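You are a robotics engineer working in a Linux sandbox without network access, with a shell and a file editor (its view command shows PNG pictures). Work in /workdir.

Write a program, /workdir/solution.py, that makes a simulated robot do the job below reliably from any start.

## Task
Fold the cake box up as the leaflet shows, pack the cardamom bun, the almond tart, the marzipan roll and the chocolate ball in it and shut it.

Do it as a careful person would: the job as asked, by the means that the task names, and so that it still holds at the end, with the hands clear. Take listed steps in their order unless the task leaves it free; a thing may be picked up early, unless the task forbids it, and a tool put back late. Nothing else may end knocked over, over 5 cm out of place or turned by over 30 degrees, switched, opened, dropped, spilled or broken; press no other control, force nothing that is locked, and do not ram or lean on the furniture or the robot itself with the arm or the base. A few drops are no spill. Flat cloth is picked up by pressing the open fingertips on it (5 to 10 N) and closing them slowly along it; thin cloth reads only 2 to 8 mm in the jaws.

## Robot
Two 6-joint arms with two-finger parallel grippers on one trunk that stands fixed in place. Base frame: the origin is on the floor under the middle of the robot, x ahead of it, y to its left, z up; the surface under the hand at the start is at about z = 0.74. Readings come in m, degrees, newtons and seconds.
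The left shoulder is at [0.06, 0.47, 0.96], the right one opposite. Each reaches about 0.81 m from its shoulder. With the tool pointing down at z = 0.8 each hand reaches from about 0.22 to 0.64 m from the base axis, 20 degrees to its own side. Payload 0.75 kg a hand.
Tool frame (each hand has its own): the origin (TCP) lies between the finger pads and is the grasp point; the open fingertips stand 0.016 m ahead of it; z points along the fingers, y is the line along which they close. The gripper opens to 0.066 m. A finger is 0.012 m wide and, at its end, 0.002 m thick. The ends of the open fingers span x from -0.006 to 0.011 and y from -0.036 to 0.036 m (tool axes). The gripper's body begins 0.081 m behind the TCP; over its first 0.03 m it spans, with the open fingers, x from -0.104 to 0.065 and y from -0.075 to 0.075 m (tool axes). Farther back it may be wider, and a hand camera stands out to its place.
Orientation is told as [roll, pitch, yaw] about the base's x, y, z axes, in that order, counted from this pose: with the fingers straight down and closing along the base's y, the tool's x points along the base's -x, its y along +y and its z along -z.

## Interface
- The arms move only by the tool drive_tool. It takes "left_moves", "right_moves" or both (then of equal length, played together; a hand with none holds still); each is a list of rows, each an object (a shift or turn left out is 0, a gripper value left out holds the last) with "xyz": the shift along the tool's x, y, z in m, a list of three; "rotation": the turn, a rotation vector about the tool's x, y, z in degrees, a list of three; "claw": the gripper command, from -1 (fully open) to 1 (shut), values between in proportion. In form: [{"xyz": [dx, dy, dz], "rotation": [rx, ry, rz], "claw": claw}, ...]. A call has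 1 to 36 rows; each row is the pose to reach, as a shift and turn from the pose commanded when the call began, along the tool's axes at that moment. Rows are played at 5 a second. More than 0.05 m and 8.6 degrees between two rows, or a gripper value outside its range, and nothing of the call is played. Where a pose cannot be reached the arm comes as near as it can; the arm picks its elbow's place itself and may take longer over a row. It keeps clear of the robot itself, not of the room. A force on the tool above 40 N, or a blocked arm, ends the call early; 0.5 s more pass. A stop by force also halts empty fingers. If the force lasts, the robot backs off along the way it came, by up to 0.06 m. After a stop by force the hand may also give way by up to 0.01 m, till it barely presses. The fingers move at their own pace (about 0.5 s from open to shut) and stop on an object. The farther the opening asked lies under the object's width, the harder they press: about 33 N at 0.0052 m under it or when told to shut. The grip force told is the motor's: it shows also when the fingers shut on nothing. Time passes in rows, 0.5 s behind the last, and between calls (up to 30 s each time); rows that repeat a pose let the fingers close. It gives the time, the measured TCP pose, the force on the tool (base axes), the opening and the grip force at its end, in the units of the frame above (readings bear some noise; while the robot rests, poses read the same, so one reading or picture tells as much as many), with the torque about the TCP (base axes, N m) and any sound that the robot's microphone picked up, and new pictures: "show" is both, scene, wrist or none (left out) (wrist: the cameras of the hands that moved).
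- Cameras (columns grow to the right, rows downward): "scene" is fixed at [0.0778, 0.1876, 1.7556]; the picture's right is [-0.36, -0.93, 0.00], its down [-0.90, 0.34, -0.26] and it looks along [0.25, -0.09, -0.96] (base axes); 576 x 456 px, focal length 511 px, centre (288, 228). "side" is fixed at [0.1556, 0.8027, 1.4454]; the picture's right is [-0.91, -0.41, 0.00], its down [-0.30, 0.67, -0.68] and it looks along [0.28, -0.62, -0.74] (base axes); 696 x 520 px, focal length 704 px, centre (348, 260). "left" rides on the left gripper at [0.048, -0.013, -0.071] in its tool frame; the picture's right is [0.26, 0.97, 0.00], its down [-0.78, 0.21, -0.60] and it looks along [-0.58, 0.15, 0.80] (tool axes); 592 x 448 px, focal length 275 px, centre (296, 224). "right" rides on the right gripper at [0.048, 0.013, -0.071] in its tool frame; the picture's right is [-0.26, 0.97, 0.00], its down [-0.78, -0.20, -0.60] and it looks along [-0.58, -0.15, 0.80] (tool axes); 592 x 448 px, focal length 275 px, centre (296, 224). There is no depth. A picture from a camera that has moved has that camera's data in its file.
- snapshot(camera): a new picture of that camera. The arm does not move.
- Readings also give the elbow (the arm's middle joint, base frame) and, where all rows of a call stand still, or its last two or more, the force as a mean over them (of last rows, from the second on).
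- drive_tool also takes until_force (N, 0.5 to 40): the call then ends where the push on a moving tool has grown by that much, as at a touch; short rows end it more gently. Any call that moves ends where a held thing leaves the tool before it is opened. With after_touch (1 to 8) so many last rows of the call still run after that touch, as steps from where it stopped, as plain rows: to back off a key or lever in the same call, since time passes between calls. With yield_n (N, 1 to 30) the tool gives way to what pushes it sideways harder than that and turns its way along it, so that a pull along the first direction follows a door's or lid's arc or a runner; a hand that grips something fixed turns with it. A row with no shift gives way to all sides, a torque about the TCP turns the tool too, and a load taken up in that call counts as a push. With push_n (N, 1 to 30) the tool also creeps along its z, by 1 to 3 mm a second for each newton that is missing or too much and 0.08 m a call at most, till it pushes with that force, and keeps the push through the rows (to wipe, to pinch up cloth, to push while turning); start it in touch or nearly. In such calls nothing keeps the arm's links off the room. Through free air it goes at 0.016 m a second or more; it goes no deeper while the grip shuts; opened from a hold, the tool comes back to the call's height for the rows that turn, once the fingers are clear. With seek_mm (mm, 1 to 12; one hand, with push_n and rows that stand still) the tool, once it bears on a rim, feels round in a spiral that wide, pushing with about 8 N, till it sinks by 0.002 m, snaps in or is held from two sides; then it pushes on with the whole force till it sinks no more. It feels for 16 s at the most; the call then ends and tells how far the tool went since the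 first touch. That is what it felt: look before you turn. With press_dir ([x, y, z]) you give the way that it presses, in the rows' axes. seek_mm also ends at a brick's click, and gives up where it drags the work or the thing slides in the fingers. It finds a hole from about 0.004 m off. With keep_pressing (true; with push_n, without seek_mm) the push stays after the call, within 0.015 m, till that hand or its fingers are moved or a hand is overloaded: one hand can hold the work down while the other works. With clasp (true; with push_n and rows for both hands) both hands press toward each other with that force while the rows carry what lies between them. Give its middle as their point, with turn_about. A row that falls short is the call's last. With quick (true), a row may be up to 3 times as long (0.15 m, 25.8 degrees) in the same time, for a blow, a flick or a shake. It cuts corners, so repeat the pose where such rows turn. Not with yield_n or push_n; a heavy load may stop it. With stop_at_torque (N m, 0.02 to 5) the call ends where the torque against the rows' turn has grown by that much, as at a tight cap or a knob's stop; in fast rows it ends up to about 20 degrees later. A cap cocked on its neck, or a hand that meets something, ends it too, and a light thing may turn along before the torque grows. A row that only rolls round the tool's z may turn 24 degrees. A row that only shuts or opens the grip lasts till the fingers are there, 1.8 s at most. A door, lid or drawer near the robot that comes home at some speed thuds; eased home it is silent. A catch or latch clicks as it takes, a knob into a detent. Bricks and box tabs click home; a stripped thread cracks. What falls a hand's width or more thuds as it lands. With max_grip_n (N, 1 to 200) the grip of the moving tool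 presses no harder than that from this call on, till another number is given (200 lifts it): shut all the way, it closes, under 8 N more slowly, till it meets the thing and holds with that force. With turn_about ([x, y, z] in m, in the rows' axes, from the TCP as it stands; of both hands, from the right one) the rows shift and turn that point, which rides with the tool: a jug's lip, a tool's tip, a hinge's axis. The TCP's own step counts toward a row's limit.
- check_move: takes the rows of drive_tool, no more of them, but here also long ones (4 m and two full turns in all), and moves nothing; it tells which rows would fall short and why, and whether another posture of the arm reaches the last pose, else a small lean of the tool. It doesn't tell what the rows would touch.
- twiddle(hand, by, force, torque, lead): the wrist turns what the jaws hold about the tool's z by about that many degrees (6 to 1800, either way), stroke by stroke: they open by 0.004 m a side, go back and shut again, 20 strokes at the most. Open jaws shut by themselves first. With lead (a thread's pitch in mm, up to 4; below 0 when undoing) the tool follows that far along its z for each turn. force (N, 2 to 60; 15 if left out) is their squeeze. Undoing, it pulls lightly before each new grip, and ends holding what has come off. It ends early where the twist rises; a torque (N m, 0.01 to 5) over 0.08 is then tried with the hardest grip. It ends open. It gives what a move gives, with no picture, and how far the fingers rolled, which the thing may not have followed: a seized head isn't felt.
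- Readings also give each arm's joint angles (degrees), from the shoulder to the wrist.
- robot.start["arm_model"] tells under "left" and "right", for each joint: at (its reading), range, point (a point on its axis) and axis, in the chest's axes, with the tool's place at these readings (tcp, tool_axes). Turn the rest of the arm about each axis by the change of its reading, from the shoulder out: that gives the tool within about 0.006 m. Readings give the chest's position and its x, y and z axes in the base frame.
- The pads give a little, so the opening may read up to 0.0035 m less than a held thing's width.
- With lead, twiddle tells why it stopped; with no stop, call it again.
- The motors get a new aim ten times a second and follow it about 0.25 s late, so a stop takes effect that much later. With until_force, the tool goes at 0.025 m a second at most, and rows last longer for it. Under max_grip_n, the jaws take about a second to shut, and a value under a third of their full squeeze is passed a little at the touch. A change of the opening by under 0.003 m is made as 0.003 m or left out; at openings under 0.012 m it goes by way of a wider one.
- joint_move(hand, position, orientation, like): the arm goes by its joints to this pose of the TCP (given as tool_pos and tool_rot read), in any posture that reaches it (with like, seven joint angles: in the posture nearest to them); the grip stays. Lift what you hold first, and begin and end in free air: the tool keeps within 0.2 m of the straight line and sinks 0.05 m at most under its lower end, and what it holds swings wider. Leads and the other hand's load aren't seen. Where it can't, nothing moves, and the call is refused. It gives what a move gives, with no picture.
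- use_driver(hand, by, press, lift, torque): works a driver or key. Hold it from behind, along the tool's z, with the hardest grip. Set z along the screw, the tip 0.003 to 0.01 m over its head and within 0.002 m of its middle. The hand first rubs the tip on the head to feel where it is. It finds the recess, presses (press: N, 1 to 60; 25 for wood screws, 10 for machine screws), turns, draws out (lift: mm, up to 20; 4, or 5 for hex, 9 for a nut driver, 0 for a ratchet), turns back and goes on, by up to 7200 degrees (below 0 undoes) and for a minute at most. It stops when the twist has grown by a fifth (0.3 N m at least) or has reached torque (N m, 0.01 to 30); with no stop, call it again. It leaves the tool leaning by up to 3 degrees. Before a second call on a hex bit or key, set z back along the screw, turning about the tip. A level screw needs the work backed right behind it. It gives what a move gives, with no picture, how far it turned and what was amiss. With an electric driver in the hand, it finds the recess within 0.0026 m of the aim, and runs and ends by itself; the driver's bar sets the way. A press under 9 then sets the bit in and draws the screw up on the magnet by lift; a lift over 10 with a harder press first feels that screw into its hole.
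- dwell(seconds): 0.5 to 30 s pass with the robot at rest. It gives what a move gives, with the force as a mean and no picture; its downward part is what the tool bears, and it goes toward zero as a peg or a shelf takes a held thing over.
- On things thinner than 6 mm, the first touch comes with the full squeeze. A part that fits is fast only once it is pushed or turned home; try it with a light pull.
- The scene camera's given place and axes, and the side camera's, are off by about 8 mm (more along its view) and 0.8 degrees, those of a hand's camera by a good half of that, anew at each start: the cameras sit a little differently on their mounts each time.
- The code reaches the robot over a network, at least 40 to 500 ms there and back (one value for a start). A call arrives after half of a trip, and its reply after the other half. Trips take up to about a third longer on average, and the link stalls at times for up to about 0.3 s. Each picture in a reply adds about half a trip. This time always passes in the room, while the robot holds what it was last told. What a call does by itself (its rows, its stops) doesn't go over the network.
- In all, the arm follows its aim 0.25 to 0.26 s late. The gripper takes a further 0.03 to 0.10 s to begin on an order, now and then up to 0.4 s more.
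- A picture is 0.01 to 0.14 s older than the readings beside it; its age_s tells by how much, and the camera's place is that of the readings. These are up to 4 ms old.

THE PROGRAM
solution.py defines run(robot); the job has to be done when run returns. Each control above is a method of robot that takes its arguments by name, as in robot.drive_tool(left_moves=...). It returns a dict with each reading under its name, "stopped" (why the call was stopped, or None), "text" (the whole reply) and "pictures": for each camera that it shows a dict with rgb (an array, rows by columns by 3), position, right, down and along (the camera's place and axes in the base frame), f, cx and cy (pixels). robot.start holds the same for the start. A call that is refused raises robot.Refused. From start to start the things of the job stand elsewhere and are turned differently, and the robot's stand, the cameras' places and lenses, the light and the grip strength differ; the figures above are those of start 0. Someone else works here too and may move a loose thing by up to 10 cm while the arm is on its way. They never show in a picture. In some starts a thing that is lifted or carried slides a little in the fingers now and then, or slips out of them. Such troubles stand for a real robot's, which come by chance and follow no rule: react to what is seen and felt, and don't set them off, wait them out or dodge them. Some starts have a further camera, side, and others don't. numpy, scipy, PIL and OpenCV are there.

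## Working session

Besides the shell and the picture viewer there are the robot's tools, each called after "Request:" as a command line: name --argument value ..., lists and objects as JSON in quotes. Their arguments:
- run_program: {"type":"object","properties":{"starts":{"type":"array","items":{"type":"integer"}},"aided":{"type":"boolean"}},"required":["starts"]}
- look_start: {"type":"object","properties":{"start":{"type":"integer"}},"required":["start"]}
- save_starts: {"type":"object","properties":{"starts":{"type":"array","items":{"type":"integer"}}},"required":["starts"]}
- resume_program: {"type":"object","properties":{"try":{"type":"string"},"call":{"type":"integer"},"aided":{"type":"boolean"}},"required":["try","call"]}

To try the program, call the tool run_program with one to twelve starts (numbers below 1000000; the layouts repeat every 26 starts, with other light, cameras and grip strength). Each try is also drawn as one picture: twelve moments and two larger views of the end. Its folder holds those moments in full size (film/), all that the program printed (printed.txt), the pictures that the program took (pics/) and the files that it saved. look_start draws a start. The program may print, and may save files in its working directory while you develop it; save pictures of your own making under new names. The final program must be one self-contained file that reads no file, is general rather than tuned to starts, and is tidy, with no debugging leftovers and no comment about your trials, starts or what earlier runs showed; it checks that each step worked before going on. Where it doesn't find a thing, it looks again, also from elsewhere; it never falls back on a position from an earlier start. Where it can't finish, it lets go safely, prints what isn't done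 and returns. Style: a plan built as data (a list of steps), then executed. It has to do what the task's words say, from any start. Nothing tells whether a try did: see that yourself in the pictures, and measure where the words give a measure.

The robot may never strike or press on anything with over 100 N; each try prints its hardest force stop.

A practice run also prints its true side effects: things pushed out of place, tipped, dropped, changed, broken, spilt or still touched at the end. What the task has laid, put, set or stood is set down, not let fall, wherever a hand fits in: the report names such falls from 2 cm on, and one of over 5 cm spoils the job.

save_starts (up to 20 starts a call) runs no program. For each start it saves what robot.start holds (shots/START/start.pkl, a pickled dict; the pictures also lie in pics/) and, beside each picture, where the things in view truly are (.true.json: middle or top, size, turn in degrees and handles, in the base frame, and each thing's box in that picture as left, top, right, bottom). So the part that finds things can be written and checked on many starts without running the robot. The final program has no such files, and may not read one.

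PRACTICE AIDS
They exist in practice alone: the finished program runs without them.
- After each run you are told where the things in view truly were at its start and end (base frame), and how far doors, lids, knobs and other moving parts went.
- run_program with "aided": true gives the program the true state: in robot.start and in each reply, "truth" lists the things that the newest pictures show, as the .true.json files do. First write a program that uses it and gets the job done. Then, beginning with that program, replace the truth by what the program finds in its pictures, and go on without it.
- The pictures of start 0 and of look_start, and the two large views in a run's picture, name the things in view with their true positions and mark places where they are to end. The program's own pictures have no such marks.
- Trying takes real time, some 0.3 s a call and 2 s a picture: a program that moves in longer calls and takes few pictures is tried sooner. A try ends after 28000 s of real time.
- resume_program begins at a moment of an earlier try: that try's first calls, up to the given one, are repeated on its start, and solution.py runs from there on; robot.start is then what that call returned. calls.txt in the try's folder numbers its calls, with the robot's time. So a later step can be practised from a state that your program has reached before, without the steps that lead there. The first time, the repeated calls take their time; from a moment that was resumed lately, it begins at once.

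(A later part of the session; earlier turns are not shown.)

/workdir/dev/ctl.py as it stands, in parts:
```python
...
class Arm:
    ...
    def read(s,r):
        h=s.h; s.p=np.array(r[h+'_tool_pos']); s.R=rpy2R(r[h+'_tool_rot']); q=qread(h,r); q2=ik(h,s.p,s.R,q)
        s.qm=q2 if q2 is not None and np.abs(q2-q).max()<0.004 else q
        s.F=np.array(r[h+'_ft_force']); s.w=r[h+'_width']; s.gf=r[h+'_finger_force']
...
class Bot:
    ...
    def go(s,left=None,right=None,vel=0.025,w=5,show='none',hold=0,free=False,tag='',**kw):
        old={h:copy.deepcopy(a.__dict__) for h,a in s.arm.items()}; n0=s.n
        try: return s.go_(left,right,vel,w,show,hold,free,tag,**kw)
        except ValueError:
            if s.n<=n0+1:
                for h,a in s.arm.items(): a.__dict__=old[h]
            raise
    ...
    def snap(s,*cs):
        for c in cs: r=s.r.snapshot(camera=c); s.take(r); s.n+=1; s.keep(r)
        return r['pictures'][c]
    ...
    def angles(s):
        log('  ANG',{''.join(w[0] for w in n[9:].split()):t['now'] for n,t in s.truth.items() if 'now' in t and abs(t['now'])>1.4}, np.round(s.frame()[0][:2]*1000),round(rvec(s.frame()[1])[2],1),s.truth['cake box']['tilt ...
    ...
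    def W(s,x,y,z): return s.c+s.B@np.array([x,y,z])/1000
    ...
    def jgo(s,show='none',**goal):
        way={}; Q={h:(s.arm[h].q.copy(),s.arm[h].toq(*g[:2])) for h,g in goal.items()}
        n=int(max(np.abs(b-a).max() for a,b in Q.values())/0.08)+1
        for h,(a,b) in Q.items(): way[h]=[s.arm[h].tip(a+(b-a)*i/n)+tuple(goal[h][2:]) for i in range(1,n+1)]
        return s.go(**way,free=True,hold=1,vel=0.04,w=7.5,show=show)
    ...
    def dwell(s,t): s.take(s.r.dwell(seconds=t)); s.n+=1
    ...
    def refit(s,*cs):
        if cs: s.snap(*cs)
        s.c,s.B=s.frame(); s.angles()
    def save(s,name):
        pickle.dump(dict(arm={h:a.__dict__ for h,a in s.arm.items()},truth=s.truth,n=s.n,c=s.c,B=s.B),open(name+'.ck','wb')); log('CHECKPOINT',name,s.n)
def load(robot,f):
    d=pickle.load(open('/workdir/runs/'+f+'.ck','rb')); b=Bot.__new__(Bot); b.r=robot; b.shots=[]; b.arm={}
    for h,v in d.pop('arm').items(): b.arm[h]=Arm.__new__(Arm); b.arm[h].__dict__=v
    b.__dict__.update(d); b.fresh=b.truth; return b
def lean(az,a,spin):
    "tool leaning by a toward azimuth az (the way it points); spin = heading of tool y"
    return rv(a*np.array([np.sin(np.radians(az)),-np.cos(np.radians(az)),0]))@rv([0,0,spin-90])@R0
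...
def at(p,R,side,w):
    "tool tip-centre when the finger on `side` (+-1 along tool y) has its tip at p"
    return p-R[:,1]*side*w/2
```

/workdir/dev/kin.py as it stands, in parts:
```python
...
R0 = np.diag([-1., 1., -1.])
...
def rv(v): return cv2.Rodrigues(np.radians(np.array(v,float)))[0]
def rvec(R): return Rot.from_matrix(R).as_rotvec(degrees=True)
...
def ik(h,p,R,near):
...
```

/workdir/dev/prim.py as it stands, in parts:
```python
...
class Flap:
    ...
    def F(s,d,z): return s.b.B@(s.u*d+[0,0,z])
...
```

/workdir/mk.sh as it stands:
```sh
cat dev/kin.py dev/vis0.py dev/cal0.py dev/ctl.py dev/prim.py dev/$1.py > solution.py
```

```bash
cd /workdir; cat dev/kin.py dev/ctl.py dev/prim.py
```

```text
import numpy as np, cv2, pickle, os, time, sys
from scipy.spatial.transform import Rotation as Rot
np.set_printoptions(precision=4, suppress=True, linewidth=200)
R0 = np.diag([-1., 1., -1.])
def rpy2R(a): return Rot.from_euler('xyz', a, degrees=True).as_matrix() @ R0
def rv(v): return cv2.Rodrigues(np.radians(np.array(v,float)))[0]
def rvec(R): return Rot.from_matrix(R).as_rotvec(degrees=True)
def unit(v): v=np.array(v,float); return v/np.linalg.norm(v)
def axes(z, y):
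    z=unit(z); y=np.array(y,float); y=unit(y-z*(y@z)); return np.column_stack([np.cross(y,z),y,z])
def Rx(a): c,s=np.cos(a),np.sin(a); return np.array([[1,0,0],[0,c,-s],[0,s,c]])
def Ry(a): c,s=np.cos(a),np.sin(a); return np.array([[c,0,s],[0,1,0],[-s,0,c]])
def Rz(a): c,s=np.cos(a),np.sin(a); return np.array([[c,-s,0],[s,c,0],[0,0,1]])
RT=np.array([[0,0,1],[0,1,0],[-1,0,0.]])
SH={'left':np.array([0.06,0.47,0.96]),'right':np.array([0.06,-0.47,0.96])}
SG={'left':np.array([-1,1,1,-1,1,-1.]),'right':np.ones(6)}
LU=np.hypot(0.3,0.05955); AU=np.arctan2(0.05955,0.3); LF=0.3; LT=0.1998
QLO=np.radians([-175,-104,2,-175,-105,-175]); QHI=np.radians([175,70,178,175,126,175])
def qread(h,r): return np.radians(np.array(r[h+'_joint angles'])[[0,1,3,4,5,6]])*SG[h]
def fk(h,q,jac=False):
    A=Rz(q[0]); e=SH[h]+A@Ry(q[1])@[0.05955,0,0.3]; F=A@Ry(q[1]+q[2]-np.pi/2); w=e+F[:,0]*LF
    G=F@Rx(q[3]); H=G@Ry(q[4]); R=H@Rx(q[5])@RT; p=w+R[:,2]*LT
    if not jac: return p,R
    ax=[np.array([0,0,1.]),A[:,1],A[:,1],F[:,0],G[:,1],H[:,0]]; pt=[SH[h],SH[h],e,w,w,w]
    return np.array([np.r_[np.cross(a,p-o),a] for a,o in zip(ax,pt)]).T
def ik(h,p,R,near):
    w=p-R[:,2]*LT-SH[h]; a=np.arctan2(w[1],w[0]); r=np.hypot(w[0],w[1]); d=np.linalg.norm(w)
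    if d>LU+LF-1e-4: return None
    b=np.arctan2(r,w[2])-np.arccos((LU**2+d*d-LF**2)/(2*LU*d)); el=np.pi-np.arccos((LU**2+LF**2-d*d)/(2*LU*LF))
    q2=b-AU; q3=el+AU
    M=(Rz(a)@Ry(q2+q3-np.pi/2)).T@R@RT.T
    best=None
    for sg in (1,-1):
        q5=sg*np.arccos(np.clip(M[0,0],-1,1)); q4=np.arctan2(sg*M[1,0],-sg*M[2,0]); q6=np.arctan2(sg*M[0,1],sg*M[0,2])
        q=np.array([a,q2,q3,q4,q5,q6])
        if best is None or np.abs(q-near).sum()<np.abs(best-near).sum(): best=q
    return best
import copy
LOG=open('log.txt','w')
def log(*a): print(*a,file=LOG,flush=True)
def claw(w): return float(np.clip(1-2*w/0.066,-1,1))
BAND=np.radians([0.17,1.1,0.45,0.25,0.4,0.3])
KP=np.array([43,265,227,10.4,37,10.4])
class Arm:
    push=np.zeros(3)
    def __init__(s,h,r):
        s.h=h; s.read(r); s.q=s.qm.copy(); s.lag=np.zeros(6); s.bias=np.zeros(6); s.cmd=fk(h,s.q); s.moved=np.zeros(6); s.x=np.zeros(18); s.des=s.tip(s.q)
    def tip(s,q):
        p,R=fk(s.h,q+dqof(s.x,q)); return p+R@TIP,R
    def read(s,r):
        h=s.h; s.p=np.array(r[h+'_tool_pos']); s.R=rpy2R(r[h+'_tool_rot']); q=qread(h,r); q2=ik(h,s.p,s.R,q)
        s.qm=q2 if q2 is not None and np.abs(q2-q).max()<0.004 else q
        s.F=np.array(r[h+'_ft_force']); s.w=r[h+'_width']; s.gf=r[h+'_finger_force']
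    def toq(s,p,R):
        q=ik(s.h,p-R@TIP,R,s.q)
        if q is not None: q=q-dqof(s.x,q)
        if q is None or (q<QLO).any() or (q>QHI).any(): raise ValueError(f'{s.h} out of reach {p} {None if q is None else np.degrees(q)}')
        return q
    def step(s,p,R,F=None,off=0):
        q=s.toq(p,R); d=q-s.q; s.moved+=np.abs(d); s.lag=np.clip(s.lag+4*d,-BAND,BAND); s.q=q; s.des=(p,R)
        ff=0 if F is None else fk(s.h,q,True).T@np.r_[F,np.cross(R@(TIP+[0,off,0]),F)]/KP
        s.push=np.zeros(3) if F is None else F
        return fk(s.h,np.clip(q+s.lag-s.bias+ff,QLO,QHI))
class Bot:
    def __init__(s, robot):
        s.r=robot; s.arm={h:Arm(h,robot.start) for h in SH}; s.truth={}; s.take(robot.start); s.n=0; s.shots=[]; s.c,s.B=s.frame()
    def take(s,r):
        s.last=r
        for a in s.arm.values():
            if 'left_tool_pos' in r: a.read(r)
        for t in r.get('truth') or []: s.truth[t['name']]=t
        if r.get('truth') and r.get('pictures'): s.fresh={t['name']:t for t in r['truth']}
    def poses(s,h,way,vel,w):
        "way points: (p,R,grip,F,off): p is the place of the point `off` along tool y from the tips' middle"
        p,R=s.arm[h].des; out=[]; F=s.arm[h].push
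        for q in way:
            p1,R1=np.array(q[0],float),q[1]; g=q[2] if len(q)>2 else None; F1=np.array(q[3],float) if len(q)>3 and q[3] is not None else np.zeros(3); off=q[4] if len(q)>4 else 0
            d=rvec(R.T@R1); p=p+R[:,1]*off
            n=max(1,int(np.ceil(max(np.linalg.norm(p1-p)/vel,np.linalg.norm(d)/w)-1e-6)))
            for i in range(1,n+1): Ri=R@rv(d*i/n); out.append((p+(p1-p)*i/n-Ri[:,1]*off,Ri,g,F+(F1-F)*i/n,off))
            p,R,F=p1-R1[:,1]*off,R1,F1
        return out
    def go(s,left=None,right=None,vel=0.025,w=5,show='none',hold=0,free=False,tag='',**kw):
        old={h:copy.deepcopy(a.__dict__) for h,a in s.arm.items()}; n0=s.n
        try: return s.go_(left,right,vel,w,show,hold,free,tag,**kw)
        except ValueError:
            if s.n<=n0+1:
                for h,a in s.arm.items(): a.__dict__=old[h]
            raise
    def go_(s,left,right,vel,w,show,hold,free,tag,**kw):
        P={h:s.poses(h,wy,vel,w) for h,wy in (('left',left),('right',right)) if wy}
        n=max(len(v) for v in P.values())+hold
        for h in P:
            P[h]+= [P[h][-1]]*(n-len(P[h])); a=s.arm[h]; a.moved[:]=0
            a.off=P[h][-1][4]; P[h]=[a.step(p,R,F,o)+(g,) for p,R,g,F,o in P[h]]
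        while True:
            bad=None; prev={h:s.arm[h].cmd+(None,) for h in P}
            for i in range(len(P[h])):
                if any(np.linalg.norm(P[h][i][0]-prev[h][0])>0.049 or np.linalg.norm(rvec(prev[h][1].T@P[h][i][1]))>8.4 for h in P): bad=i; break
                prev={h:P[h][i] for h in P}
            if bad is None: break
            for h in P:
                (p0,Ra,g0),(p1,Rb,g1)=prev[h],P[h][bad]; P[h].insert(bad,((p0+p1)/2,Ra@rv(rvec(Ra.T@Rb)/2),g1))
        n=len(P[h])
        for i in range(0,n,36):
            a={}
            for h in P:
                p0,Rc=s.arm[h].cmd; rr=[]
                for p,R,g in P[h][i:i+36]:
                    row={'xyz':(Rc.T@(p-p0)).tolist(),'rotation':rvec(Rc.T@R).tolist()}
                    if g is not None: row['claw']=claw(g)
                    rr.append(row)
                a[h+'_moves']=rr
            t=s.r.check_move(**a)['text']; s.n+=1
            if 'short' in t: raise ValueError(tag+' '+t[:300])
            if show!='none' and i+36>=n: a['show']=show
            r=s.r.drive_tool(**a,**kw); s.take(r); s.n+=1; s.keep(r)
            for h in P: s.arm[h].cmd=P[h][i:i+36][-1][:2]
            extra=[l for l in r['text'].split('\n') if not l.startswith(('left','right','time_s','chest','stops so far')) or 'short' in l]
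            if extra: log('   TEXT',extra)
            if r['stopped']:
                log('STOP',r['stopped'])
                for h in P:
                    a=s.arm[h]; a.q=a.qm.copy(); a.lag[:]=0; a.bias[:]=0; a.cmd=fk(h,a.q); a.des=a.tip(a.q)
                break
        for h in P:
            a=s.arm[h]; p,R=a.tip(a.qm)
            log(s.n,tag,h[0],r['time_s'],np.round(s.B.T@(p+R[:,1]*np.sign(a.off)*a.w/2-s.c)*1000,1),'e',np.round(s.B.T@(p-a.des[0])*1000,1),np.round(s.B.T@rvec(R@a.des[1].T),1),'F',np.round(s.B.T@a.F),'w',a.w,a.gf)
            if free: a.bias+=np.where(a.moved>BAND,0.4,0)*(a.qm-a.q)
        return r
    def keep(s,r):
        for c,p in (r.get('pictures') or {}).items():
            s.shots.append(dict(p,cam=c,n=s.n,q={h:a.qm for h,a in s.arm.items()},lag={h:a.lag.copy() for h,a in s.arm.items()},w={h:a.w for h,a in s.arm.items()},truth=dict(s.truth)))
    def snap(s,*cs):
        for c in cs: r=s.r.snapshot(camera=c); s.take(r); s.n+=1; s.keep(r)
        return r['pictures'][c]
    def frame(s):
        T=s.fresh; flat=lambda *ns: all(abs(s.ang(n))<2.5 for n in ns); A=[];P=[];D=[]
        K={'right side':(91.4,0,-90),'left side':(-91.4,0,90),'front wall':(0,-76.5,180),'back wall':(0,76.6,0)}
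        if flat('front wall'): K['wall top']=(0,-129.7,180)
        if flat('back wall'): K['lid']=(0,130,0)
        if flat('back wall','lid'): K.update({'right lid wing':(86.3,201.5,-90),'left lid wing':(-86.3,201.5,90),'lid flap':(0,273,0)})
        if 'cake box' in T: A.append(0); P.append(complex(*T['cake box']['centre'][:2])); D.append(np.exp(1j*np.radians(T['cake box']['yaw'])))
        for k,(x,y,a) in K.items():
            t=T.get('cake box '+k)
            if t: A.append(complex(x,y)/1000); P.append(complex(*t['pivot'][:2])); D.append(complex(*t['axis'][:2])*np.exp(-1j*np.radians(a)))
        if not A: return s.c,s.B
        A=np.array(A);P=np.array(P); r=((P-P.mean())*np.conj(A-A.mean())).sum()+np.mean(D)*.015; r/=abs(r); c=P.mean()-r*A.mean()
        return np.array([c.real,c.imag,0.74]),Rz(np.angle(r))
    def angles(s):
        log('  ANG',{''.join(w[0] for w in n[9:].split()):t['now'] for n,t in s.truth.items() if 'now' in t and abs(t['now'])>1.4}, np.round(s.frame()[0][:2]*1000),round(rvec(s.frame()[1])[2],1),s.truth['cake box']['tilt'] or '')
    def dump(s): pickle.dump(s.shots,open('shots.pkl','wb'))
    def W(s,x,y,z): return s.c+s.B@np.array([x,y,z])/1000
    def O(s,z,y): return s.B@axes(z,y)
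    def jgo(s,show='none',**goal):
        way={}; Q={h:(s.arm[h].q.copy(),s.arm[h].toq(*g[:2])) for h,g in goal.items()}
        n=int(max(np.abs(b-a).max() for a,b in Q.values())/0.08)+1
        for h,(a,b) in Q.items(): way[h]=[s.arm[h].tip(a+(b-a)*i/n)+tuple(goal[h][2:]) for i in range(1,n+1)]
        return s.go(**way,free=True,hold=1,vel=0.04,w=7.5,show=show)
    def sync(s,h,up=0.02):
        a=s.arm[h]; p=a.p+[0,0,up]; R=a.R; r=s.r.joint_move(hand=h,position=p.tolist(),orientation=Rot.from_matrix(R@R0.T).as_euler('xyz',degrees=True).tolist()); s.take(r); s.n+=1
        a.cmd=(p,R); a.q=ik(h,p,R,a.qm); a.lag[:]=0; a.bias[:]=0; a.des=a.tip(a.q); a.push=np.zeros(3); log('SYNC',a.p-p)
    def dwell(s,t): s.take(s.r.dwell(seconds=t)); s.n+=1
    def ang(s,n): return s.truth.get('cake box '+n,{'now':0})['now']
    def refit(s,*cs):
        if cs: s.snap(*cs)
        s.c,s.B=s.frame(); s.angles()
    def save(s,name):
        pickle.dump(dict(arm={h:a.__dict__ for h,a in s.arm.items()},truth=s.truth,n=s.n,c=s.c,B=s.B),open(name+'.ck','wb')); log('CHECKPOINT',name,s.n)
def load(robot,f):
    d=pickle.load(open('/workdir/runs/'+f+'.ck','rb')); b=Bot.__new__(Bot); b.r=robot; b.shots=[]; b.arm={}
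    for h,v in d.pop('arm').items(): b.arm[h]=Arm.__new__(Arm); b.arm[h].__dict__=v
    b.__dict__.update(d); b.fresh=b.truth; return b
def lean(az,a,spin):
    "tool leaning by a toward azimuth az (the way it points); spin = heading of tool y"
    return rv(a*np.array([np.sin(np.radians(az)),-np.cos(np.radians(az)),0]))@rv([0,0,spin-90])@R0
def prefix(robot):
    b=Bot(robot); W=b.W; B=b.B
    park={'left':(np.array([0.30,0.42,0.98]),R0),'right':(np.array([0.30,-0.35,0.98]),R0)}
    b.jgo(**park); b.snap('scene','side')
    for p,R in [(W(50,150,130),lean(0,0,0)),(W(60,60,110),lean(-90,30,30)),(W(60,-60,100),lean(-60,20,90)),(W(20,60,110),lean(180,25,90)),(W(-40,120,130),lean(180,15,170)),(W(40,200,130),lean(90,15,140))]:
        b.jgo(left=(p,B@R,0.066),show='wrist')
    b.jgo(left=park['left'])
    for p,R in [(W(60,-120,130),lean(90,15,90)),(W(60,-20,100),lean(70,40,130)),(W(0,-30,110),lean(110,30,180)),(W(20,-80,90),lean(90,35,60)),(W(-20,-160,110),lean(90,5,170))]:
        b.jgo(right=(p,B@R,0.066),show='wrist')
    for h,a in b.arm.items(): a.x=calibrate(h,[p for p in b.shots if p['cam']==h],b.c,b.B); a.des=a.tip(a.q)
    b.save('cal'); return b

def at(p,R,side,w):
    "tool tip-centre when the finger on `side` (+-1 along tool y) has its tip at p"
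    return p-R[:,1]*side*w/2
def cs(a): return np.cos(np.radians(a)),np.sin(np.radians(a))
class Flap:
    def __init__(s,b,name,x,y,az,L,spin):
        s.b=b; s.name=name; s.H=np.array([x,y,1.5]); s.az=az; s.u=np.r_[cs(az),0]; s.L=L; s.spin=spin; s.sg=1 if cs(az-spin)[0]>0 else -1
    def at(s,d,z): return s.b.W(*(s.H+s.u*d+[0,0,z-1.5]))
    def on(s,a,r): c,n=cs(a); return s.at(r*c,1.5+r*n)
    def O(s,a): return s.b.B@lean(s.az,a,s.spin)
    def F(s,d,z): return s.b.B@(s.u*d+[0,0,z])
def drag(b,goal,yaw,N=10,h='left',pt=(20,0),spin=0):
    W=b.W; R=b.B@lean(0,0,spin); p=W(*pt,3); F=[0,0,-N]
    b.jgo(**{h:(p+[0,0,.07],R,0.066)}); b.go(**{h:[(p+[0,0,.01],R)]},free=True,hold=1)
    b.go(**{h:[(p,R),(p,R,None,F)]},vel=.004,hold=1)
    b.c=np.array([*goal,0.74]); b.B=rv([0,0,yaw]); R=b.B@lean(0,0,spin); p=W(*pt,3)
    b.go(**{h:[(p,R,None,F)]},vel=.012,w=3,hold=2,tag='drag')
    b.go(**{h:[(p,R),(p+[0,0,.08],R)]},hold=1); b.refit('scene')
def seat(b,f,N,d,th=-3.0,w=.066):
    R=f.O(th); p=f.at(d,3); F=f.F(0,-N); o=-f.sg*w/2
    b.jgo(left=(p+[0,0,.07]-R[:,1]*o,R,w))
    b.go(left=[(p+[0,0,.01],R,None,None,o)],free=True,hold=1)
    b.go(left=[(p,R,None,None,o),(p,R,None,F,o)],vel=.004,hold=1)
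def stroke(b,f,rows,N,pull,**kw):
    "rows: (d of inner tip, lean, true width mm, asked width mm)"
    F=f.F(-pull,-N); a=b.arm['left']; way=[]
    for d,th,w,g in rows: R=f.O(th); way.append((f.at(d,3),R,None if g is None else g/1000,F,-f.sg*w/2000))
    b.go(left=way,vel=.04,w=8.01,**kw)
def letgo(b,f,d,th,N):
    w=b.arm['left'].w*1000
    stroke(b,f,[(d,th,x,x) for x in np.arange(w+7,66,7)]+[(d,th,66,66)],N*.6,0,max_grip_n=30)
    o=-f.sg*.033; p=f.at(d,3)
    b.go(left=[(p,f.O(th),None,None,o),(p+[0,0,.04],f.O(th-10),None,None,o),(p+[0,0,.075],f.O(0),None,None,o)],show='wrist'); b.refit()
def lift(b,f,N=18,pull=2,G=11,top=45):
    c=cs(b.ang(f.name))[0]; d=f.L*c-63; seat(b,f,N,d)
    stroke(b,f,[(d,-3,65,0)],N,0,hold=5,max_grip_n=4,tag='touch')
    w0=b.arm['left'].w*1000; rows=[]; th=-3; w=w0
    for i in range(20):
        w=max(w-3.1,f.L*c-2); g=w-1.5 if w>f.L*c-2 else 0
        if i: th=min(top,th+7)
        rows.append((d+w0-w-.5*i,th,w,g))
        if th==top: break
    stroke(b,f,rows,N,pull,max_grip_n=G,hold=1,show='wrist',tag='lean'); b.angles()
    letgo(b,f,rows[-1][0],top,N)
def IW(b): return Flap(b,'inner wall',0,-136.4,-90,51.6,90)
def LF_(b): return Flap(b,'lid flap',0,273,90,45.3,90)
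def RW(b): return Flap(b,'right lid wing',86.3,217,0,46.1,0)
def LW(b): return Flap(b,'left lid wing',-86.3,217,180,46.1,0)
def RS(b): return Flap(b,'right side',91.4,0,0,53.5,0)
def LS(b): return Flap(b,'left side',-91.4,0,180,53.5,0)
```

```bash
cd /workdir; cat dev/vis0.py dev/cal0.py; cat dev/e13.py dev/e14.py; ls runs; ls start0/pics; cat dev/mont.py
```

```text
from scipy.optimize import least_squares
from scipy.ndimage import map_coordinates
TOP=0.0025
HALF=[(0,-188),(32.5,-188),(35,-191),(67.3,-191),(69.8,-188),(86.2,-188),(89.2,-131),(93.3,-131),(93.3,-82),(91.8,-76),(91.8,-74.3),(94.9,-74.3),(94.9,-133.5),(132.9,-133.5),(143,-113.2),(143,-74.3),(144.9,-74.3),(144.9,74.3),(143,74.3),(143,113.2),(132.9,133.5),(94.9,133.5),(94.9,74.3),(91.8,74.3),(91.8,131),(87.5,131),(87.5,136),(96.3,138),(105,143.5),(114,153),(122,165),(132.4,185.5),(132.4,249.1),(88,266.6),(88,274),(82.5,274),(70.8,318.3),(0,318.3)]
SLOT=[(32.3,-72.3),(32.3,-68),(68.8,-68),(68.8,-72.3)]
def segments(half=HALF,slot=SLOT):
    H=np.array(half,float); S=np.array(slot,float); out=[]
    for m in (1,-1):
        for a,b in list(zip(H[:-1],H[1:]))+list(zip(S,np.roll(S,-1,0))):
            a=a*[m,1]; b=b*[m,1]; out.append((a,b) if m>0 else (b,a))
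    return np.array(out)
def samples(seg,step=4):
    I=[];T=[]
    for i,(a,b) in enumerate(seg):
        L=np.linalg.norm(b-a)
        if L<6: continue
        n=max(1,int((L-3)/step))
        for k in range(n): I.append(i); T.append((1.5+(L-3)*(k+.5)/n)/L)
    return np.array(I),np.array(T)
def pts(seg,I,T):
    a,b=seg[I,0],seg[I,1]; P=a+(b-a)*T[:,None]; d=b-a; d/=np.linalg.norm(d,axis=1)[:,None]; N=np.c_[d[:,1],-d[:,0]]
    return np.c_[P/1000,np.full(len(P),TOP)],np.c_[N,np.zeros(len(P))]
def camof(p): return np.array(p['position']),np.column_stack([unit(p['right']),unit(p['down']),unit(p['along'])])
def project(p,o,R,P):
    d=(P-o)@R; z=np.maximum(d[...,2],1e-3); return np.stack([p['cx']-.5+p['f']*d[...,0]/z,p['cy']-.5+p['f']*d[...,1]/z],-1)
def look(im,uv): return map_coordinates(im,[uv[...,1],uv[...,0]],order=1,mode='constant',cval=np.nan)
def prep(p):
    im=cv2.GaussianBlur(p['rgb'].astype('f4'),(0,0),0.7); V=im.max(2); ratio=(im[...,2]+2)/(im[...,0]+2)
    dark=(V<95)&(ratio>0.62)|(V<45)
    dark=cv2.morphologyEx(dark.astype('u1'),cv2.MORPH_OPEN,np.ones((7,7),'u1')); dark=cv2.dilate(dark,np.ones((7,7),'u1'))>0
    card=(ratio>0.68)&(V>105); wood=(ratio<0.62)&~dark
    p['blue']=np.where(dark,np.nan,im[...,2]); p['cls']=np.where(dark,0,card*1.-wood*1.).astype('f4'); p['ratio']=ratio
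def find(p,o,R,P,N,rng):
    uv=project(p,o,R,P); t=project(p,o,R,P+np.c_[-N[:,1],N[:,0],N[:,2]]*1e-3)-uv; n=np.c_[t[:,1],-t[:,0]]; n/=np.linalg.norm(n,axis=1)[:,None]+1e-9
    n*=np.sign(((project(p,o,R,P+N*1e-3)-uv)*n).sum(1))[:,None]
    s=np.arange(-rng-2,rng+2.01,.5); pr=look(p['blue'],uv[:,None]+n[:,None]*s[None,:,None])
    g=(pr[:,:-4]-pr[:,4:])/(pr[:,:-4]+20); g=np.nan_to_num(g,nan=0); s=s[2:-2]
    g2=g*np.exp(-.5*(s/(rng*1.2))**2); k=np.clip(g2.argmax(1),1,len(s)-2); i=np.arange(len(k))
    d=np.nan_to_num(pr[:,1:-3]-pr[:,3:-1]); 
    kk=np.clip(k[:,None]+np.arange(-3,4),0,len(s)-1); w=np.maximum(d[i[:,None],kk],0)**2; off=(w*s[kk]).sum(1)/(w.sum(1)+1e-9)
    ins=look(p['cls'],uv+n*(off-2.5)[:,None])
    ok=(g[i,k]>0.25)&(ins>0.3)&(np.abs(off)<rng)&(((P-o)@R)[:,2]>0.03)
    return uv+n*off[:,None],n,ok
def moved(o,R,x,piv):
    D=cv2.Rodrigues(np.array(x[3:]))[0]; return piv+D@(o-piv)+x[:3],D@R
def fitcam(p,P,N,piv,sig=(0.006,0.07),rng=np.random.default_rng(0)):
    o0,R0_=camof(p); sg=np.repeat(sig,3); x=np.zeros(6)
    Pi=P[::3]-N[::3]*.005; Po=P[::3]+N[::3]*.005
    for blur,sc in ((4,1),(3,.4),(2,.15)):
        c=cv2.GaussianBlur(p['cls'],(0,0),blur)
        X=np.vstack([x,x+rng.normal(size=(400,6))*sg*sc]); S=[]
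        for y in X:
            o,R=moved(o0,R0_,y,piv); S.append(np.nansum(np.maximum(look(c,project(p,o,R,Pi))-look(c,project(p,o,R,Po)),-.3))-.5*((y/sg)**2).sum())
        x=X[np.argmax(S)]
    for r in (10,6,3,2):
        uv,n,ok=find(p,*moved(o0,R0_,x,piv),P,N,r)
        f=lambda y: np.r_[((project(p,*moved(o0,R0_,y,piv),P[ok])-uv[ok])*n[ok]).sum(1),y/sg]
        res=least_squares(f,x,loss='soft_l1',f_scale=.5,x_scale=sg); x=res.x
    cov=np.linalg.inv(res.jac.T@res.jac)
    return x,uv,n,ok,np.median(np.abs(res.fun[:-6])) if ok.any() else 9,np.sqrt(np.diag(cov))
def frame_of(T):
    Y=[];C=[]
    K={'right side':(91.4,0),'left side':(-91.4,0),'front wall':(0,-76.5),'back wall':(0,76.6),'wall top':(0,-129.7),'inner wall':(0,-136.4),'right front ear':(118.7,-73.2),'left front ear':(-118.7,-73.2),'right back ear':(118.7,73.2),'left back ear':(-118.7,73.2)}
    A=[(0,0)];Bv=[T['cake box']['centre'][:2]]
    for k,v in K.items():
        if 'cake box '+k in T and 'ear' not in k and k not in('wall top','inner wall') or 'cake box '+k in T and all(abs(t.get('now',0))<1 for t in T.values()): A.append(v); Bv.append(T['cake box '+k]['pivot'][:2])
    A=np.array(A)@[1,1j]/1000; Bv=np.array(Bv)@[1,1j]; r=((Bv-Bv.mean())*np.conj(A-A.mean())).sum(); r/=abs(r); c=Bv.mean()-r*A.mean()
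    return np.array([c.real,c.imag,0.74]),Rz(np.angle(r))
MO={'left':np.array([48.15,-12.66,-70.75])/1000,'right':np.array([48.15,12.66,-70.75])/1000}
MR={h:Rot.from_matrix(np.array([[0.256*s,0.9667,0],[-0.7755,0.2054*s,-0.597],[-0.5771,0.1528*s,0.8023]]).T).as_matrix() for h,s in (('left',1),('right',-1))}
TIP=np.array([0.0032,0,0.016])
def fmodel(w):
    P=[];Q=[]
    for sg in (1,-1):
        for a,d,n in (((8.14,2.12,16),(7.35,14.7,-35),14),((8.14,0,16),(-9.8,0,0),5),((-1.66,0,16),(-12.25,3.5,-35),14)):
            for u in np.linspace(.12 if n>5 else .2,1 if n>5 else .8,n): P.append((np.array(a)+np.array(d)*u+[0,w*500,0])*[1,sg,1]); Q.append(np.array(d)*[1,sg,1])
    return np.array(P)/1000,np.array(Q)/1000
def mount(h,x): return MO[h]+x[:3],cv2.Rodrigues(np.array(x[3:6]))[0]@MR[h]
def ffind(p,o,R,P,Q,w,rng):
    V=cv2.GaussianBlur(p['rgb'].astype('f4').mean(2),(0,0),.6)
    uv=project(p,o,R,P); t=project(p,o,R,P+Q*.01)-uv; n=np.c_[t[:,1],-t[:,0]]; n/=np.linalg.norm(n,axis=1)[:,None]
    c=project(p,o,R,np.c_[0*P[:,0]+.002,np.sign(P[:,1])*(w/2+.003),0*P[:,0]+.002]); n*=np.sign(((uv-c)*n).sum(1))[:,None]
    s=np.arange(-rng-1,rng+1.01,.5); pr=np.nan_to_num(look(V,uv[:,None]+n[:,None]*s[None,:,None])); d=pr[:,2:]-pr[:,:-2]; s=s[1:-1]
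    k=(d*(pr[:,:-2]<130)).argmax(1); i=np.arange(len(k)); kk=np.clip(k[:,None]+np.arange(-3,4),0,len(s)-1); ww=np.maximum(d[i[:,None],kk],0)**2; off=(ww*s[kk]).sum(1)/(ww.sum(1)+1e-9)
    return uv+n*off[:,None],n,d[i,k]>15
def fitmount(h,S):
    x=np.zeros(6); sg=np.array([.004,.003,.006,.007,.007,.007]); P,Q=fmodel(0.066)
    for r in (24,10,4,2):
        M=[ffind(p,*mount(h,x),P,Q,0.066,r) for p in S]
        x=least_squares(lambda y: np.concatenate([y/sg*.5]+[((project(p,*mount(h,y),P[ok])-uv[ok])*n[ok]).sum(1) for p,(uv,n,ok) in zip(S,M)]),x,loss='soft_l1',f_scale=.5,x_scale=sg).x
    return x
def grav(q):
    A=Rz(q[0]); e=A@Ry(q[1])@[0.05955,0,0.3]; F=A@Ry(q[1]+q[2]-np.pi/2); w=e+F[:,0]*LF; G=F@Rx(q[3]); H=G@Ry(q[4])
    m=0.96*0.1*H[:,0]; m3=m+0.96*(w-e)+0.135*F[:,0]; m2=m3+(1.69+.55)*e
    return -9.81*np.array([0]+[v[1]*a[0]-v[0]*a[1] for v,a in ((m2,A[:,1]),(m3,A[:,1]),(m,F[:,0]),(m,G[:,1]))]+[0])
def dqof(x,q): return x[6:12]+x[12:18]*grav(q)
def camera(p,x):
    h=p['cam']; q=p['q'][h]; tp,tR=fk(h,q+dqof(x,q)); o,R=mount(h,x); return tp+tR@o,tR@R
def calibrate(h,S,c,B):
    seg=segments(); P,N=pts(seg,*samples(seg)); P=P@B.T+c; N=N@B.T
    xm=fitmount(h,S); sg=np.r_[[.0005]*3,[.003]*3,.02,.02,.02,.03,.04,.06,1e-6,.001,.001,.006,.006,1e-6]; x0=np.r_[xm,np.zeros(12)]; E=[]
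    for p in S:
        prep(p); o,R=camera(p,x0); p2=dict(p,position=o,right=R[:,0],down=R[:,1],along=R[:,2]); tp,tR=fk(h,p['q'][h]); piv=tp+tR@TIP
        y,_,_,_,_,sd=fitcam(p2,P,N,piv,(0.005,0.045)); E.append(moved(o,R,y,piv)+(sd,))
    def f0(y):
        r=[(y-x0)/sg]
        for p,(o1,R1,sd) in zip(S,E):
            o,R=camera(p,y); r.append(np.r_[(o-o1)/(sd[:3].max()+.003),np.radians(rvec(R@R1.T))/(sd[3:].max()+.006)])
        return np.concatenate(r)
    x=least_squares(f0,x0,loss='soft_l1',x_scale=sg).x
    for r in (8,4,3):
        M=[find(p,*camera(p,x),P,N,r) for p in S]
        res=least_squares(lambda y: np.concatenate([(y-x0)/sg]+[((project(p,*camera(p,y),P[ok])-uv[ok])*n[ok]).sum(1)*.3 for p,(uv,n,ok) in zip(S,M)]),x,loss='soft_l1',f_scale=.3,x_scale=sg,max_nfev=12); x=res.x
    log('CAL',h,np.round(x[:3]*1e3,1),np.round((x-x0)[:3]*1e3,1),np.round(np.degrees(x[3:]),2),np.mean(np.abs(res.fun[18:]))/.3,[m[2].sum() for m in M])
    return x
def run(robot):
    b=load(robot,'016_start19/dragged')
    drag(b,(0.385,0.135),0); b.save('dragged')
    for F in (LS,RS,RW,LF_,LW):
        f=F(b); log(f.name)
        try: lift(b,f)
        except ValueError as e:
            log(e); p,R=b.arm['left'].des; b.go(left=[(p+[0,0,.06],R,.066)])
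    b.save('lifted')
import re
def run(robot):
    b=Bot(robot)
    b.jgo(left=(np.array([0.35,0.2,0.9]),R0),right=(np.array([0.30,-0.35,0.98]),R0))
    def chk(h,poses,w=None):
        p0,Rc=b.arm[h].cmd
        rows=[{'xyz':(Rc.T@(p-R@TIP-p0)).tolist(),'rotation':rvec(Rc.T@R).tolist()} for p,R in poses]
        return robot.check_move(**{h+'_moves':rows})['text']
    first=True
    for y in (0.1,0.3):
      for z in (0.743,0.79):
        for nm,R in [('s0',lean(0,0,0)),('s90',lean(0,0,90)),('s180',lean(0,0,175)),('s0 out25',lean(0,25,0)),('s0 out48',lean(0,48,0)),('s0 in25',lean(180,25,0)),('s0 in48',lean(180,48,0)),('s90 -y45',lean(-90,45,90))]:
            xs=np.arange(0.46,0.14,-0.01)
            t=chk('left',[(np.array([.40,y,.85]),R)]+[(np.array([x,y,z]),R) for x in xs])
            if first: log(t); first=False
            m=re.findall(r'row[s]? (\d+)[^:]*: ([^;]*);',t)
            log(y,z,nm,[(round(xs[max(int(a)-2,0)],2),c[-22:]) for a,c in m][:2])
003_start3
004_start20
004_start3
005_start19
005_start3
006_start19
006_start3
007_start19
008_start19
009_start19
010_start19
011_start19
012_start19
013_start19
014_start19
015_start19
016_start19
017_start19
018_start19
019_start19
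020_start19
021_start19
000_left.json
000_left.png
000_right.json
000_right.png
000_scene.json
000_scene.png
000_side.json
000_side.png
import sys,os
from PIL import Image, ImageDraw
def mont(files,out='v/a.png',cols=None,W=592):
    cols=cols or (3 if len(files)>4 else 2 if len(files)>1 else 1)
    H=int(W*0.77); rows=(len(files)+cols-1)//cols
    M=Image.new('RGB',(W*cols,H*rows))
    for i,f in enumerate(files):
        im=Image.open(f).convert('RGB'); k=min(W/im.width,H/im.height); im=im.resize((int(im.width*k),int(im.height*k)),Image.LANCZOS)
        ImageDraw.Draw(im).text((3,3),os.path.basename(f),fill=(255,0,0)); M.paste(im,((i%cols)*W,(i//cols)*H))
    M.save(out)
if __name__=='__main__':
    a=sys.argv[1:]; W=592; cols=None
    if a[0].isdigit(): W=int(a.pop(0))
    if a[0].isdigit(): cols=int(a.pop(0))
    mont(a,W=W,cols=cols)
```

View /workdir/start0/pics/000_scene.png

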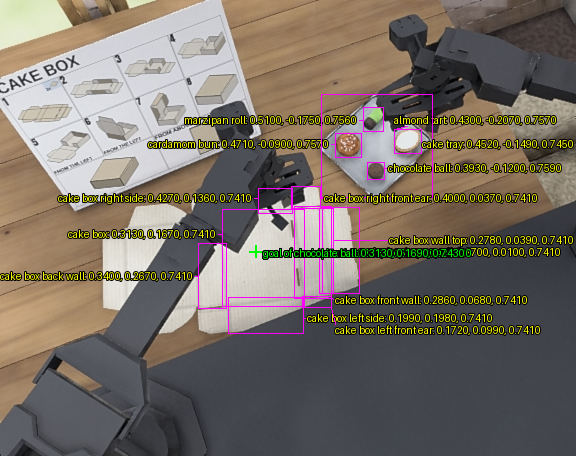

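View /workdir/start0/pics/000_side.png

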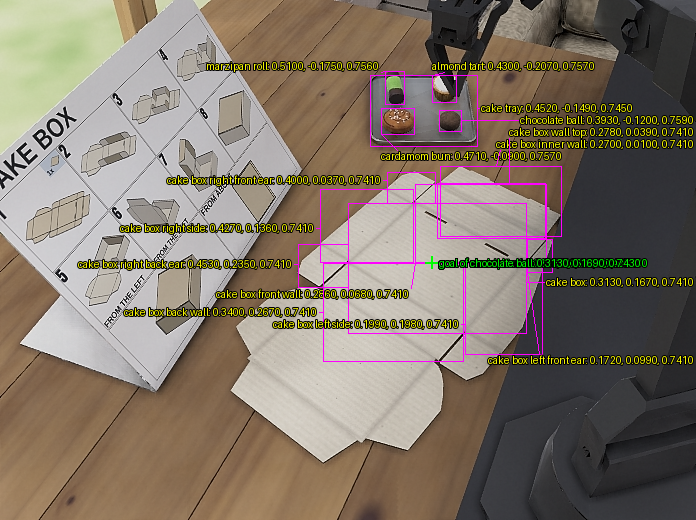

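```bash
cd /workdir; python3 -c "
import json
T=json.load(open('shots/19/pics/000_scene.true.json'))
T=T if isinstance(T,list) else T.get('things',T)
for t in T: print({k:v for k,v in t.items() if k not in ('box',)})
" | cut -c1-330; ls v | head -50; ls runs/021_start19 runs/021_start19/film; tail -3 runs/021_start19/calls.txt | cut -c1-200
```

```text
{'name': 'cake box', 'centre': [0.314, 0.13, 0.741], 'size': [0.183, 0.153, 0.003], 'yaw': -5.0, 'tilt': 0, 'foot_top_z': [0.74, 0.743]}
{'name': 'cardamom bun', 'centre': [0.374, -0.297, 0.757], 'size': [0.054, 0.054, 0.026], 'yaw': 47.0, 'tilt': 0, 'foot_top_z': [0.744, 0.77]}
{'name': 'cake box inside', 'top': [0.314, 0.132, 0.743], 'size': [0.156, 0.116], 'yaw': -5.0}
{'name': 'almond tart', 'centre': [0.364, -0.173, 0.757], 'size': [0.063, 0.045, 0.026], 'yaw': 131.0, 'tilt': 0, 'foot_top_z': [0.744, 0.769]}
{'name': 'marzipan roll', 'centre': [0.304, -0.236, 0.756], 'size': [0.068, 0.026, 0.023], 'yaw': 142.0, 'tilt': 2, 'foot_top_z': [0.744, 0.768]}
{'name': 'chocolate ball', 'centre': [0.433, -0.238, 0.759], 'size': [0.035, 0.035, 0.03], 'yaw': 47.0, 'tilt': 0, 'foot_top_z': [0.744, 0.773]}
{'name': 'cake box front wall', 'centre': [0.305, 0.027, 0.741], 'moves': 'turns', 'axis': [-1.0, 0.08, 0.0], 'pivot': [0.308, 0.054, 0.741], 'now': -0.0, 'shut_open': [90.0, 0.0]}
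{'name': 'cake box wall top', 'centre': [0.303, -0.002, 0.741], 'moves': 'turns', 'axis': [-1.0, 0.08, 0.0], 'pivot': [0.303, 0.001, 0.741], 'now': -0.0, 'shut_open': [90.0, 0.0]}
{'name': 'cake box right front ear', 'centre': [0.423, 0.018, 0.741], 'handles': [[0.417, -0.004, 0.741]], 'moves': 'turns', 'axis': [-1.0, 0.08, 0.0], 'pivot': [0.426, 0.047, 0.741], 'now': -0.0, 'shut_open': [90.0, 0.0]}
{'name': 'cake box right side', 'centre': [0.432, 0.12, 0.741], 'moves': 'turns', 'axis': [-0.08, -1.0, 0.0], 'pivot': [0.405, 0.123, 0.741], 'now': -0.0, 'shut_open': [90.0, 0.0]}
{'name': 'cake box inner wall', 'centre': [0.3, -0.032, 0.741], 'handles': [[0.299, -0.05, 0.741]], 'moves': 'turns', 'axis': [-1.0, 0.08, 0.0], 'pivot': [0.303, -0.006, 0.741], 'now': -0.0, 'shut_open': [90.0, 0.0]}
{'name': 'cake box left front ear', 'centre': [0.188, 0.038, 0.741], 'handles': [[0.196, 0.014, 0.741]], 'moves': 'turns', 'axis': [-1.0, 0.08, 0.0], 'pivot': [0.19, 0.067, 0.741], 'now': -0.0, 'shut_open': [90.0, 0.0]}
{'name': 'cake box back wall', 'centre': [0.323, 0.233, 0.741], 'moves': 'turns', 'axis': [1.0, -0.08, 0.0], 'pivot': [0.32, 0.207, 0.741], 'now': -0.0, 'shut_open': [90.0, 0.0]}
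{'name': 'cake box left side', 'centre': [0.196, 0.14, 0.741], 'moves': 'turns', 'axis': [0.08, 1.0, 0.0], 'pivot': [0.223, 0.138, 0.741], 'now': -0.0, 'shut_open': [90.0, 0.0]}
{'name': 'cake box right back ear', 'centre': [0.44, 0.223, 0.741], 'handles': [[0.438, 0.246, 0.741]], 'moves': 'turns', 'axis': [1.0, -0.08, 0.0], 'pivot': [0.438, 0.193, 0.741], 'now': 0.0, 'shut_open': [90.0, 0.0]}
{'name': 'cake tray', 'centre': [0.367, -0.235, 0.745], 'size': [0.17, 0.19, 0.01], 'yaw': 47.0, 'tilt': 0, 'foot_top_z': [0.74, 0.75]}
a.png
b.png
fits.pkl
fits2.pkl
m0.png
m1.png
runs/021_start19:
calls.txt
dragged.ck
film
film.png
lifted.ck
log.txt
pics
printed.txt
solution.py

runs/021_start19/film:
00_70s.png
01_70s.png
02_81s.png
03_87s.png
04_98s.png
05_104s.png
06_118s.png
07_126s.png
08_142s.png
09_152s.png
10_170s.png
11_175s.png
101 171.4 s drive_tool
102 171.7 s check_move
103 174.5 s drive_tool
```

```bash
cd /workdir; cat > dev/e15.py <<'EOF'
def press(b,h,p,R,w,N):
    b.jgo(**{h:(p+[0,0,.07],R,w)}); b.go(**{h:[(p+[0,0,.01],R)]},free=True,hold=1)
    b.go(**{h:[(p,R),(p,R,None,[0,0,-N])]},vel=.004,hold=1,tag='press')
def run(robot):
    b=load(robot,'016_start19/rightside_lifted'); b.refit('scene')
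    f=Flap(b,'right side',91.4,35,0,53.5,180); R=b.B@lean(-90,20,180); o=f.sg*.033
    b.jgo(left=(f.at(20,120),R,.066))
    press(b,'right',b.W(-30,-45,5),b.B@lean(90,40,180),.05,14)
    b.go(left=[(f.at(54,60),R,None,None,o),(f.at(54,18),R,None,None,o)],free=True,hold=1,show='both'); b.angles()
    for way in ([(46,20,-1,0),(38,28,-3,1),(27,35,-3,1)],[(2,38,-4,0)],[(-20,37,-4,-2)],[(-35,23,-3,-5)],[(-40,12,-1,-6)],[(-40,7,0,-7)]):
        b.go(left=[(f.at(d,z),R,None,f.F(fd,fz),o) for d,z,fd,fz in way],vel=.008,hold=1,show='wrist'); b.angles()
    b.snap('side')
    b.go(left=[(f.at(d,z),R,None,None,o) for d,z in ((-35,25),(-20,40),(5,45),(20,45),(20,90))],vel=.012,hold=1,show='both'); b.angles()
    b.dwell(10); b.refit('side'); b.save('over')
EOF
./mk.sh e15; ls runs/016_start19/*.ck
```

```text
runs/016_start19/dragged.ck
runs/016_start19/rightside_folded.ck
runs/016_start19/rightside_lifted.ck
```

Request:
resume_program --try "016_start19" --call 57 --aided true

```text
start 19: the program crashed; ended at 146 s after 2 calls; force stops 0; side effects: none; picture: runs/022_start19/film.png
truly, at the start (base frame, m): cake box middle [0.314, 0.13, 0.741], turned -5.0 degrees; cardamom bun middle [0.374, -0.297, 0.757], turned 47.0 degrees; cake box inside top [0.314, 0.132, 0.743], turned -5.0 degrees; almond tart middle [0.364, -0.173, 0.757], turned 131.0 degrees; marzipan roll middle [0.304, -0.236, 0.756], turned 142.0 degrees; chocolate ball middle [0.433, -0.238, 0.759], turned 47.0 degrees; cake box front wall middle [0.305, 0.027, 0.741], turned to -0.0 degrees (shut 90.0, open 0.0); cake box wall top middle [0.303, -0.002, 0.741], turned to -0.0 degrees (shut 90.0, open 0.0); cake box right front ear middle [0.423, 0.018, 0.741], turned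 to -0.0 degrees (shut 90.0, open 0.0); cake box right side middle [0.432, 0.12, 0.741], turned to -0.0 degrees (shut 90.0, open 0.0); cake box inner wall middle [0.3, -0.032, 0.741], turned to -0.0 degrees (shut 90.0, open 0.0); cake box left front ear middle [0.188, 0.038, 0.741], turned to -0.0 degrees (shut 90.0, open 0.0); cake box back wall middle [0.323, 0.233, 0.741], turned to -0.0 degrees (shut 90.0, open 0.0); cake box left side middle [0.196, 0.14, 0.741], turned to -0.0 degrees (shut 90.0, open 0.0); cake box right back ear middle [0.44, 0.223, 0.741], turned to 0.0 degrees (shut 90.0, open 0.0); cake tray middle [0.367, -0.235, 0.745], turned 47.0 degrees
truly, at the end (base frame, m): cake box middle [0.29, 0.147, 0.742], turned 4.0 degrees; cardamom bun middle [0.374, -0.297, 0.757], turned 47.0 degrees; cake box inside top [0.29, 0.149, 0.743], turned 4.0 degrees; almond tart middle [0.364, -0.173, 0.757], turned 131.0 degrees; marzipan roll middle [0.304, -0.236, 0.756], turned 142.0 degrees; chocolate ball middle [0.433, -0.238, 0.759], turned 47.0 degrees; cake box right side middle [0.404, 0.155, 0.755], turned to 31.2 degrees (shut 90.0, open 0.0); cake box right front ear middle [0.411, 0.052, 0.755], turned to -0.3 degrees (shut 90.0, open 0.0); cake box right back ear middle [0.397, 0.257, 0.756], turned to 1.1 degrees (shut 90.0, open 0.0); cake box front wall middle [0.297, 0.044, 0.742], turned to 0.1 degrees (shut 90.0, open 0.0); cake box back wall middle [0.284, 0.25, 0.742], turned to 0.0 degrees (shut 90.0, open 0.0); cake box wall top middle [0.299, 0.015, 0.742], turned to -0.0 degrees (shut 90.0, open 0.0); cake box leaflet middle [0.643, 0.17, 0.873], turned -82.0 degrees; cake box inner wall middle [0.301, -0.015, 0.742], turned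 to 0.0 degrees (shut 90.0, open 0.0); cake box right lid wing middle [0.384, 0.358, 0.742], turned to 0.2 degrees (shut 90.0, open 0.0); cake tray middle [0.367, -0.235, 0.745], turned 47.0 degrees
truly, parts that move: cake box front wall turns from 90 (shut) to 0 (open) degrees: -0 at the start, -0 to 0.1 on the way, 0.1 at the end; cake box wall top turns from 90 (shut) to 0 (open) degrees: -0 at the start, -0 to -0 on the way, -0 at the end; cake box right front ear turns from 90 (shut) to 0 (open) degrees: -0 at the start, -0.3 to -0 on the way, -0.3 at the end; cake box right side turns from 90 (shut) to 0 (open) degrees: -0 at the start, -0 to 65.3 on the way, 31.2 at the end; cake box inner wall turns from 90 (shut) to 0 (open) degrees: -0 at the start, -0 to -0 on the way, 0 at the end; cake box left front ear turns from 90 (shut) to 0 (open) degrees: -0 at the start, -0 to -0 on the way, 0 at the end; cake box back wall turns from 90 (shut) to 0 (open) degrees: -0 at the start, -0 to -0 on the way, 0 at the end; cake box left side turns from 90 (shut) to 0 (open) degrees: -0 at the start, -0 to 0.4 on the way, 0.4 at the end
Traceback (most recent call last):
  File "solution.py", line 360, in run
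    b.jgo(left=(f.at(20,120),R,.066))
    ~~~~~^^^^^^^^^^^^^^^^^^^^^^^^^^^^
  File "solution.py", line 274, in jgo
    return s.go(**way,free=True,hold=1,vel=0.04,w=7.5,show=show)
           ~~~~^^^^^^^^^^^^^^^^^^^^^^^^^^^^^^^^^^^^^^^^^^^^^^^^^
  File "solution.py", line 200, in go
    try: return s.go_(left,right,vel,w,show,hold,free,tag,**kw)
                ~~~~~^^^^^^^^^^^^^^^^^^^^^^^^^^^^^^^^^^^^^^^^^^
  File "solution.py", line 230, in go_
    if 'short' in t: raise ValueError(tag+' '+t[:300])
                     ^^^^^^^^^^^^^^^^^^^^^^^^^^^^^^^^^
ValueError:  left hand would fall short: row 35, 36 (row 35: joint 6 at its end (1 is at the shoulder); short by 0.001 m and 58.0 degrees; another posture of the arm reaches the last pose)
```

```bash
cd /workdir; cut -c1-170 $(ls -d runs/* | tail -1)/log.txt | tail -50
```

```text
  ANG {'rs': 31.2} [290. 147.] 3.6 
```

```bash
cd /workdir; cat > dev/t1.py <<'EOF'
exec(open('dev/kin.py').read())
S=pickle.load(open('shots/19/start.pkl','rb'))
for h in ('left','right'):
    m=S['arm_model'][h]; print([(j['at'],j['range']) for j in (m['joints'] if 'joints' in m else m)] if not isinstance(m,dict) or 'joints' in m else m)
def lean(az,a,spin): return rv(a*np.array([np.sin(np.radians(az)),-np.cos(np.radians(az)),0]))@rv([0,0,spin-90])@R0
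for sp in (0,180):
  for a in (0,20): print(sp,a,np.degrees(ik('left',np.array([.4,.18,.85]),lean(-90,a,sp),np.array([0,0,1.5,0,1.5,-1]))))
EOF
python3 dev/t1.py
```

```text
{'at': [54.53, 29.41, 0.01, 62.4, 0.01, 89.09, 54.4], 'range': [[-175.0, 175.0], [-104.0, 70.0], [0.0, 0.0], [2.0, 178.0], [-175.0, 175.0], [-105.0, 126.0], [-175.0, 175.0]], 'point': [[0.06, 0.47, -0.048], [0.06, 0.47, 0.0], [0.06, 0.47, 0.0], [0.1756, 0.3078, 0.2321], [0.2916, 0.145, 0.2258], [0.3496, 0.0636, 0.2226], [0.3486, 0.0649, 0.1179]], 'axis': [[0.0, 0.0, -1.0], [0.8144, 0.5802, 0.0], [0.0, 0.0, 0.0], [0.8144, 0.5802, 0.0], [-0.58, 0.814, 0.0315], [0.8144, 0.5803, -0.0003], [0.0093, -0.0126, 0.9999]], 'slides': [False, False, False, False, False, False, False], 'tcp': [0.3478, 0.0661, 0.0229], 'tool_axes': [[-1.0, 0.0015, 0.0085], [0.0016, 0.9999, 0.0126], [-0.0085, 0.0126, -0.9999]]}
{'at': [12.39, 6.4, 0.0, 91.66, -0.08, 82.7, 12.28], 'range': [[-175.0, 175.0], [-104.0, 70.0], [0.0, 0.0], [2.0, 178.0], [-175.0, 175.0], [-105.0, 126.0], [-175.0, 175.0]], 'point': [[0.06, -0.47, -0.0481], [0.06, -0.47, 0.0], [0.06, -0.47, 0.0], [0.1505, -0.4501, 0.2915], [0.3439, -0.4076, 0.2634], [0.4406, -0.3864, 0.2494], [0.4393, -0.3868, 0.1447]], 'axis': [[0.0, 0.0, 1.0], [-0.2146, 0.9767, 0.0], [0.0, 0.0, 0.0], [-0.2146, 0.9767, 0.0], [0.967, 0.2125, -0.1403], [-0.2148, 0.9767, -0.0014], [-0.0128, -0.0043, -0.9999]], 'slides': [False, False, False, False, False, False, False], 'tcp': [0.4381, -0.3872, 0.0497], 'tool_axes': [[-0.9999, -0.0014, 0.012], [-0.0014, 1.0, -0.0043], [-0.012, -0.0043, -0.9999]]}
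0 0 [-40.4622  26.6869  93.6439   0.      59.6692  49.5378]
0 20 [-33.1025  21.5274 105.2163 -24.0749  44.6155  72.8903]
180 0 [ -40.4622   26.6869   93.6439    0.       59.6692 -130.4622]
180 20 [ -33.1025   21.5274  105.2163  -24.0749   44.6155 -107.1097]
```

```bash
cd /workdir; python3 - <<'EOF'
s=open('dev/ctl.py').read()
s=s.replace("""        for i in range(0,n,36):
            a={}
""","""        j=0
        while j<n:
            a={}; i=j; j=i+1
            while j<min(n,i+36) and all(np.linalg.norm(rvec(s.arm[h].cmd[1].T@P[h][j][1]))<150 for h in P): j+=1
""").replace("P[h][i:i+36]","P[h][i:j]").replace("i+36>=n","j>=n")
open('dev/ctl.py','w').write(s)
EOF
./mk.sh e15
```

```text
(no output)
```

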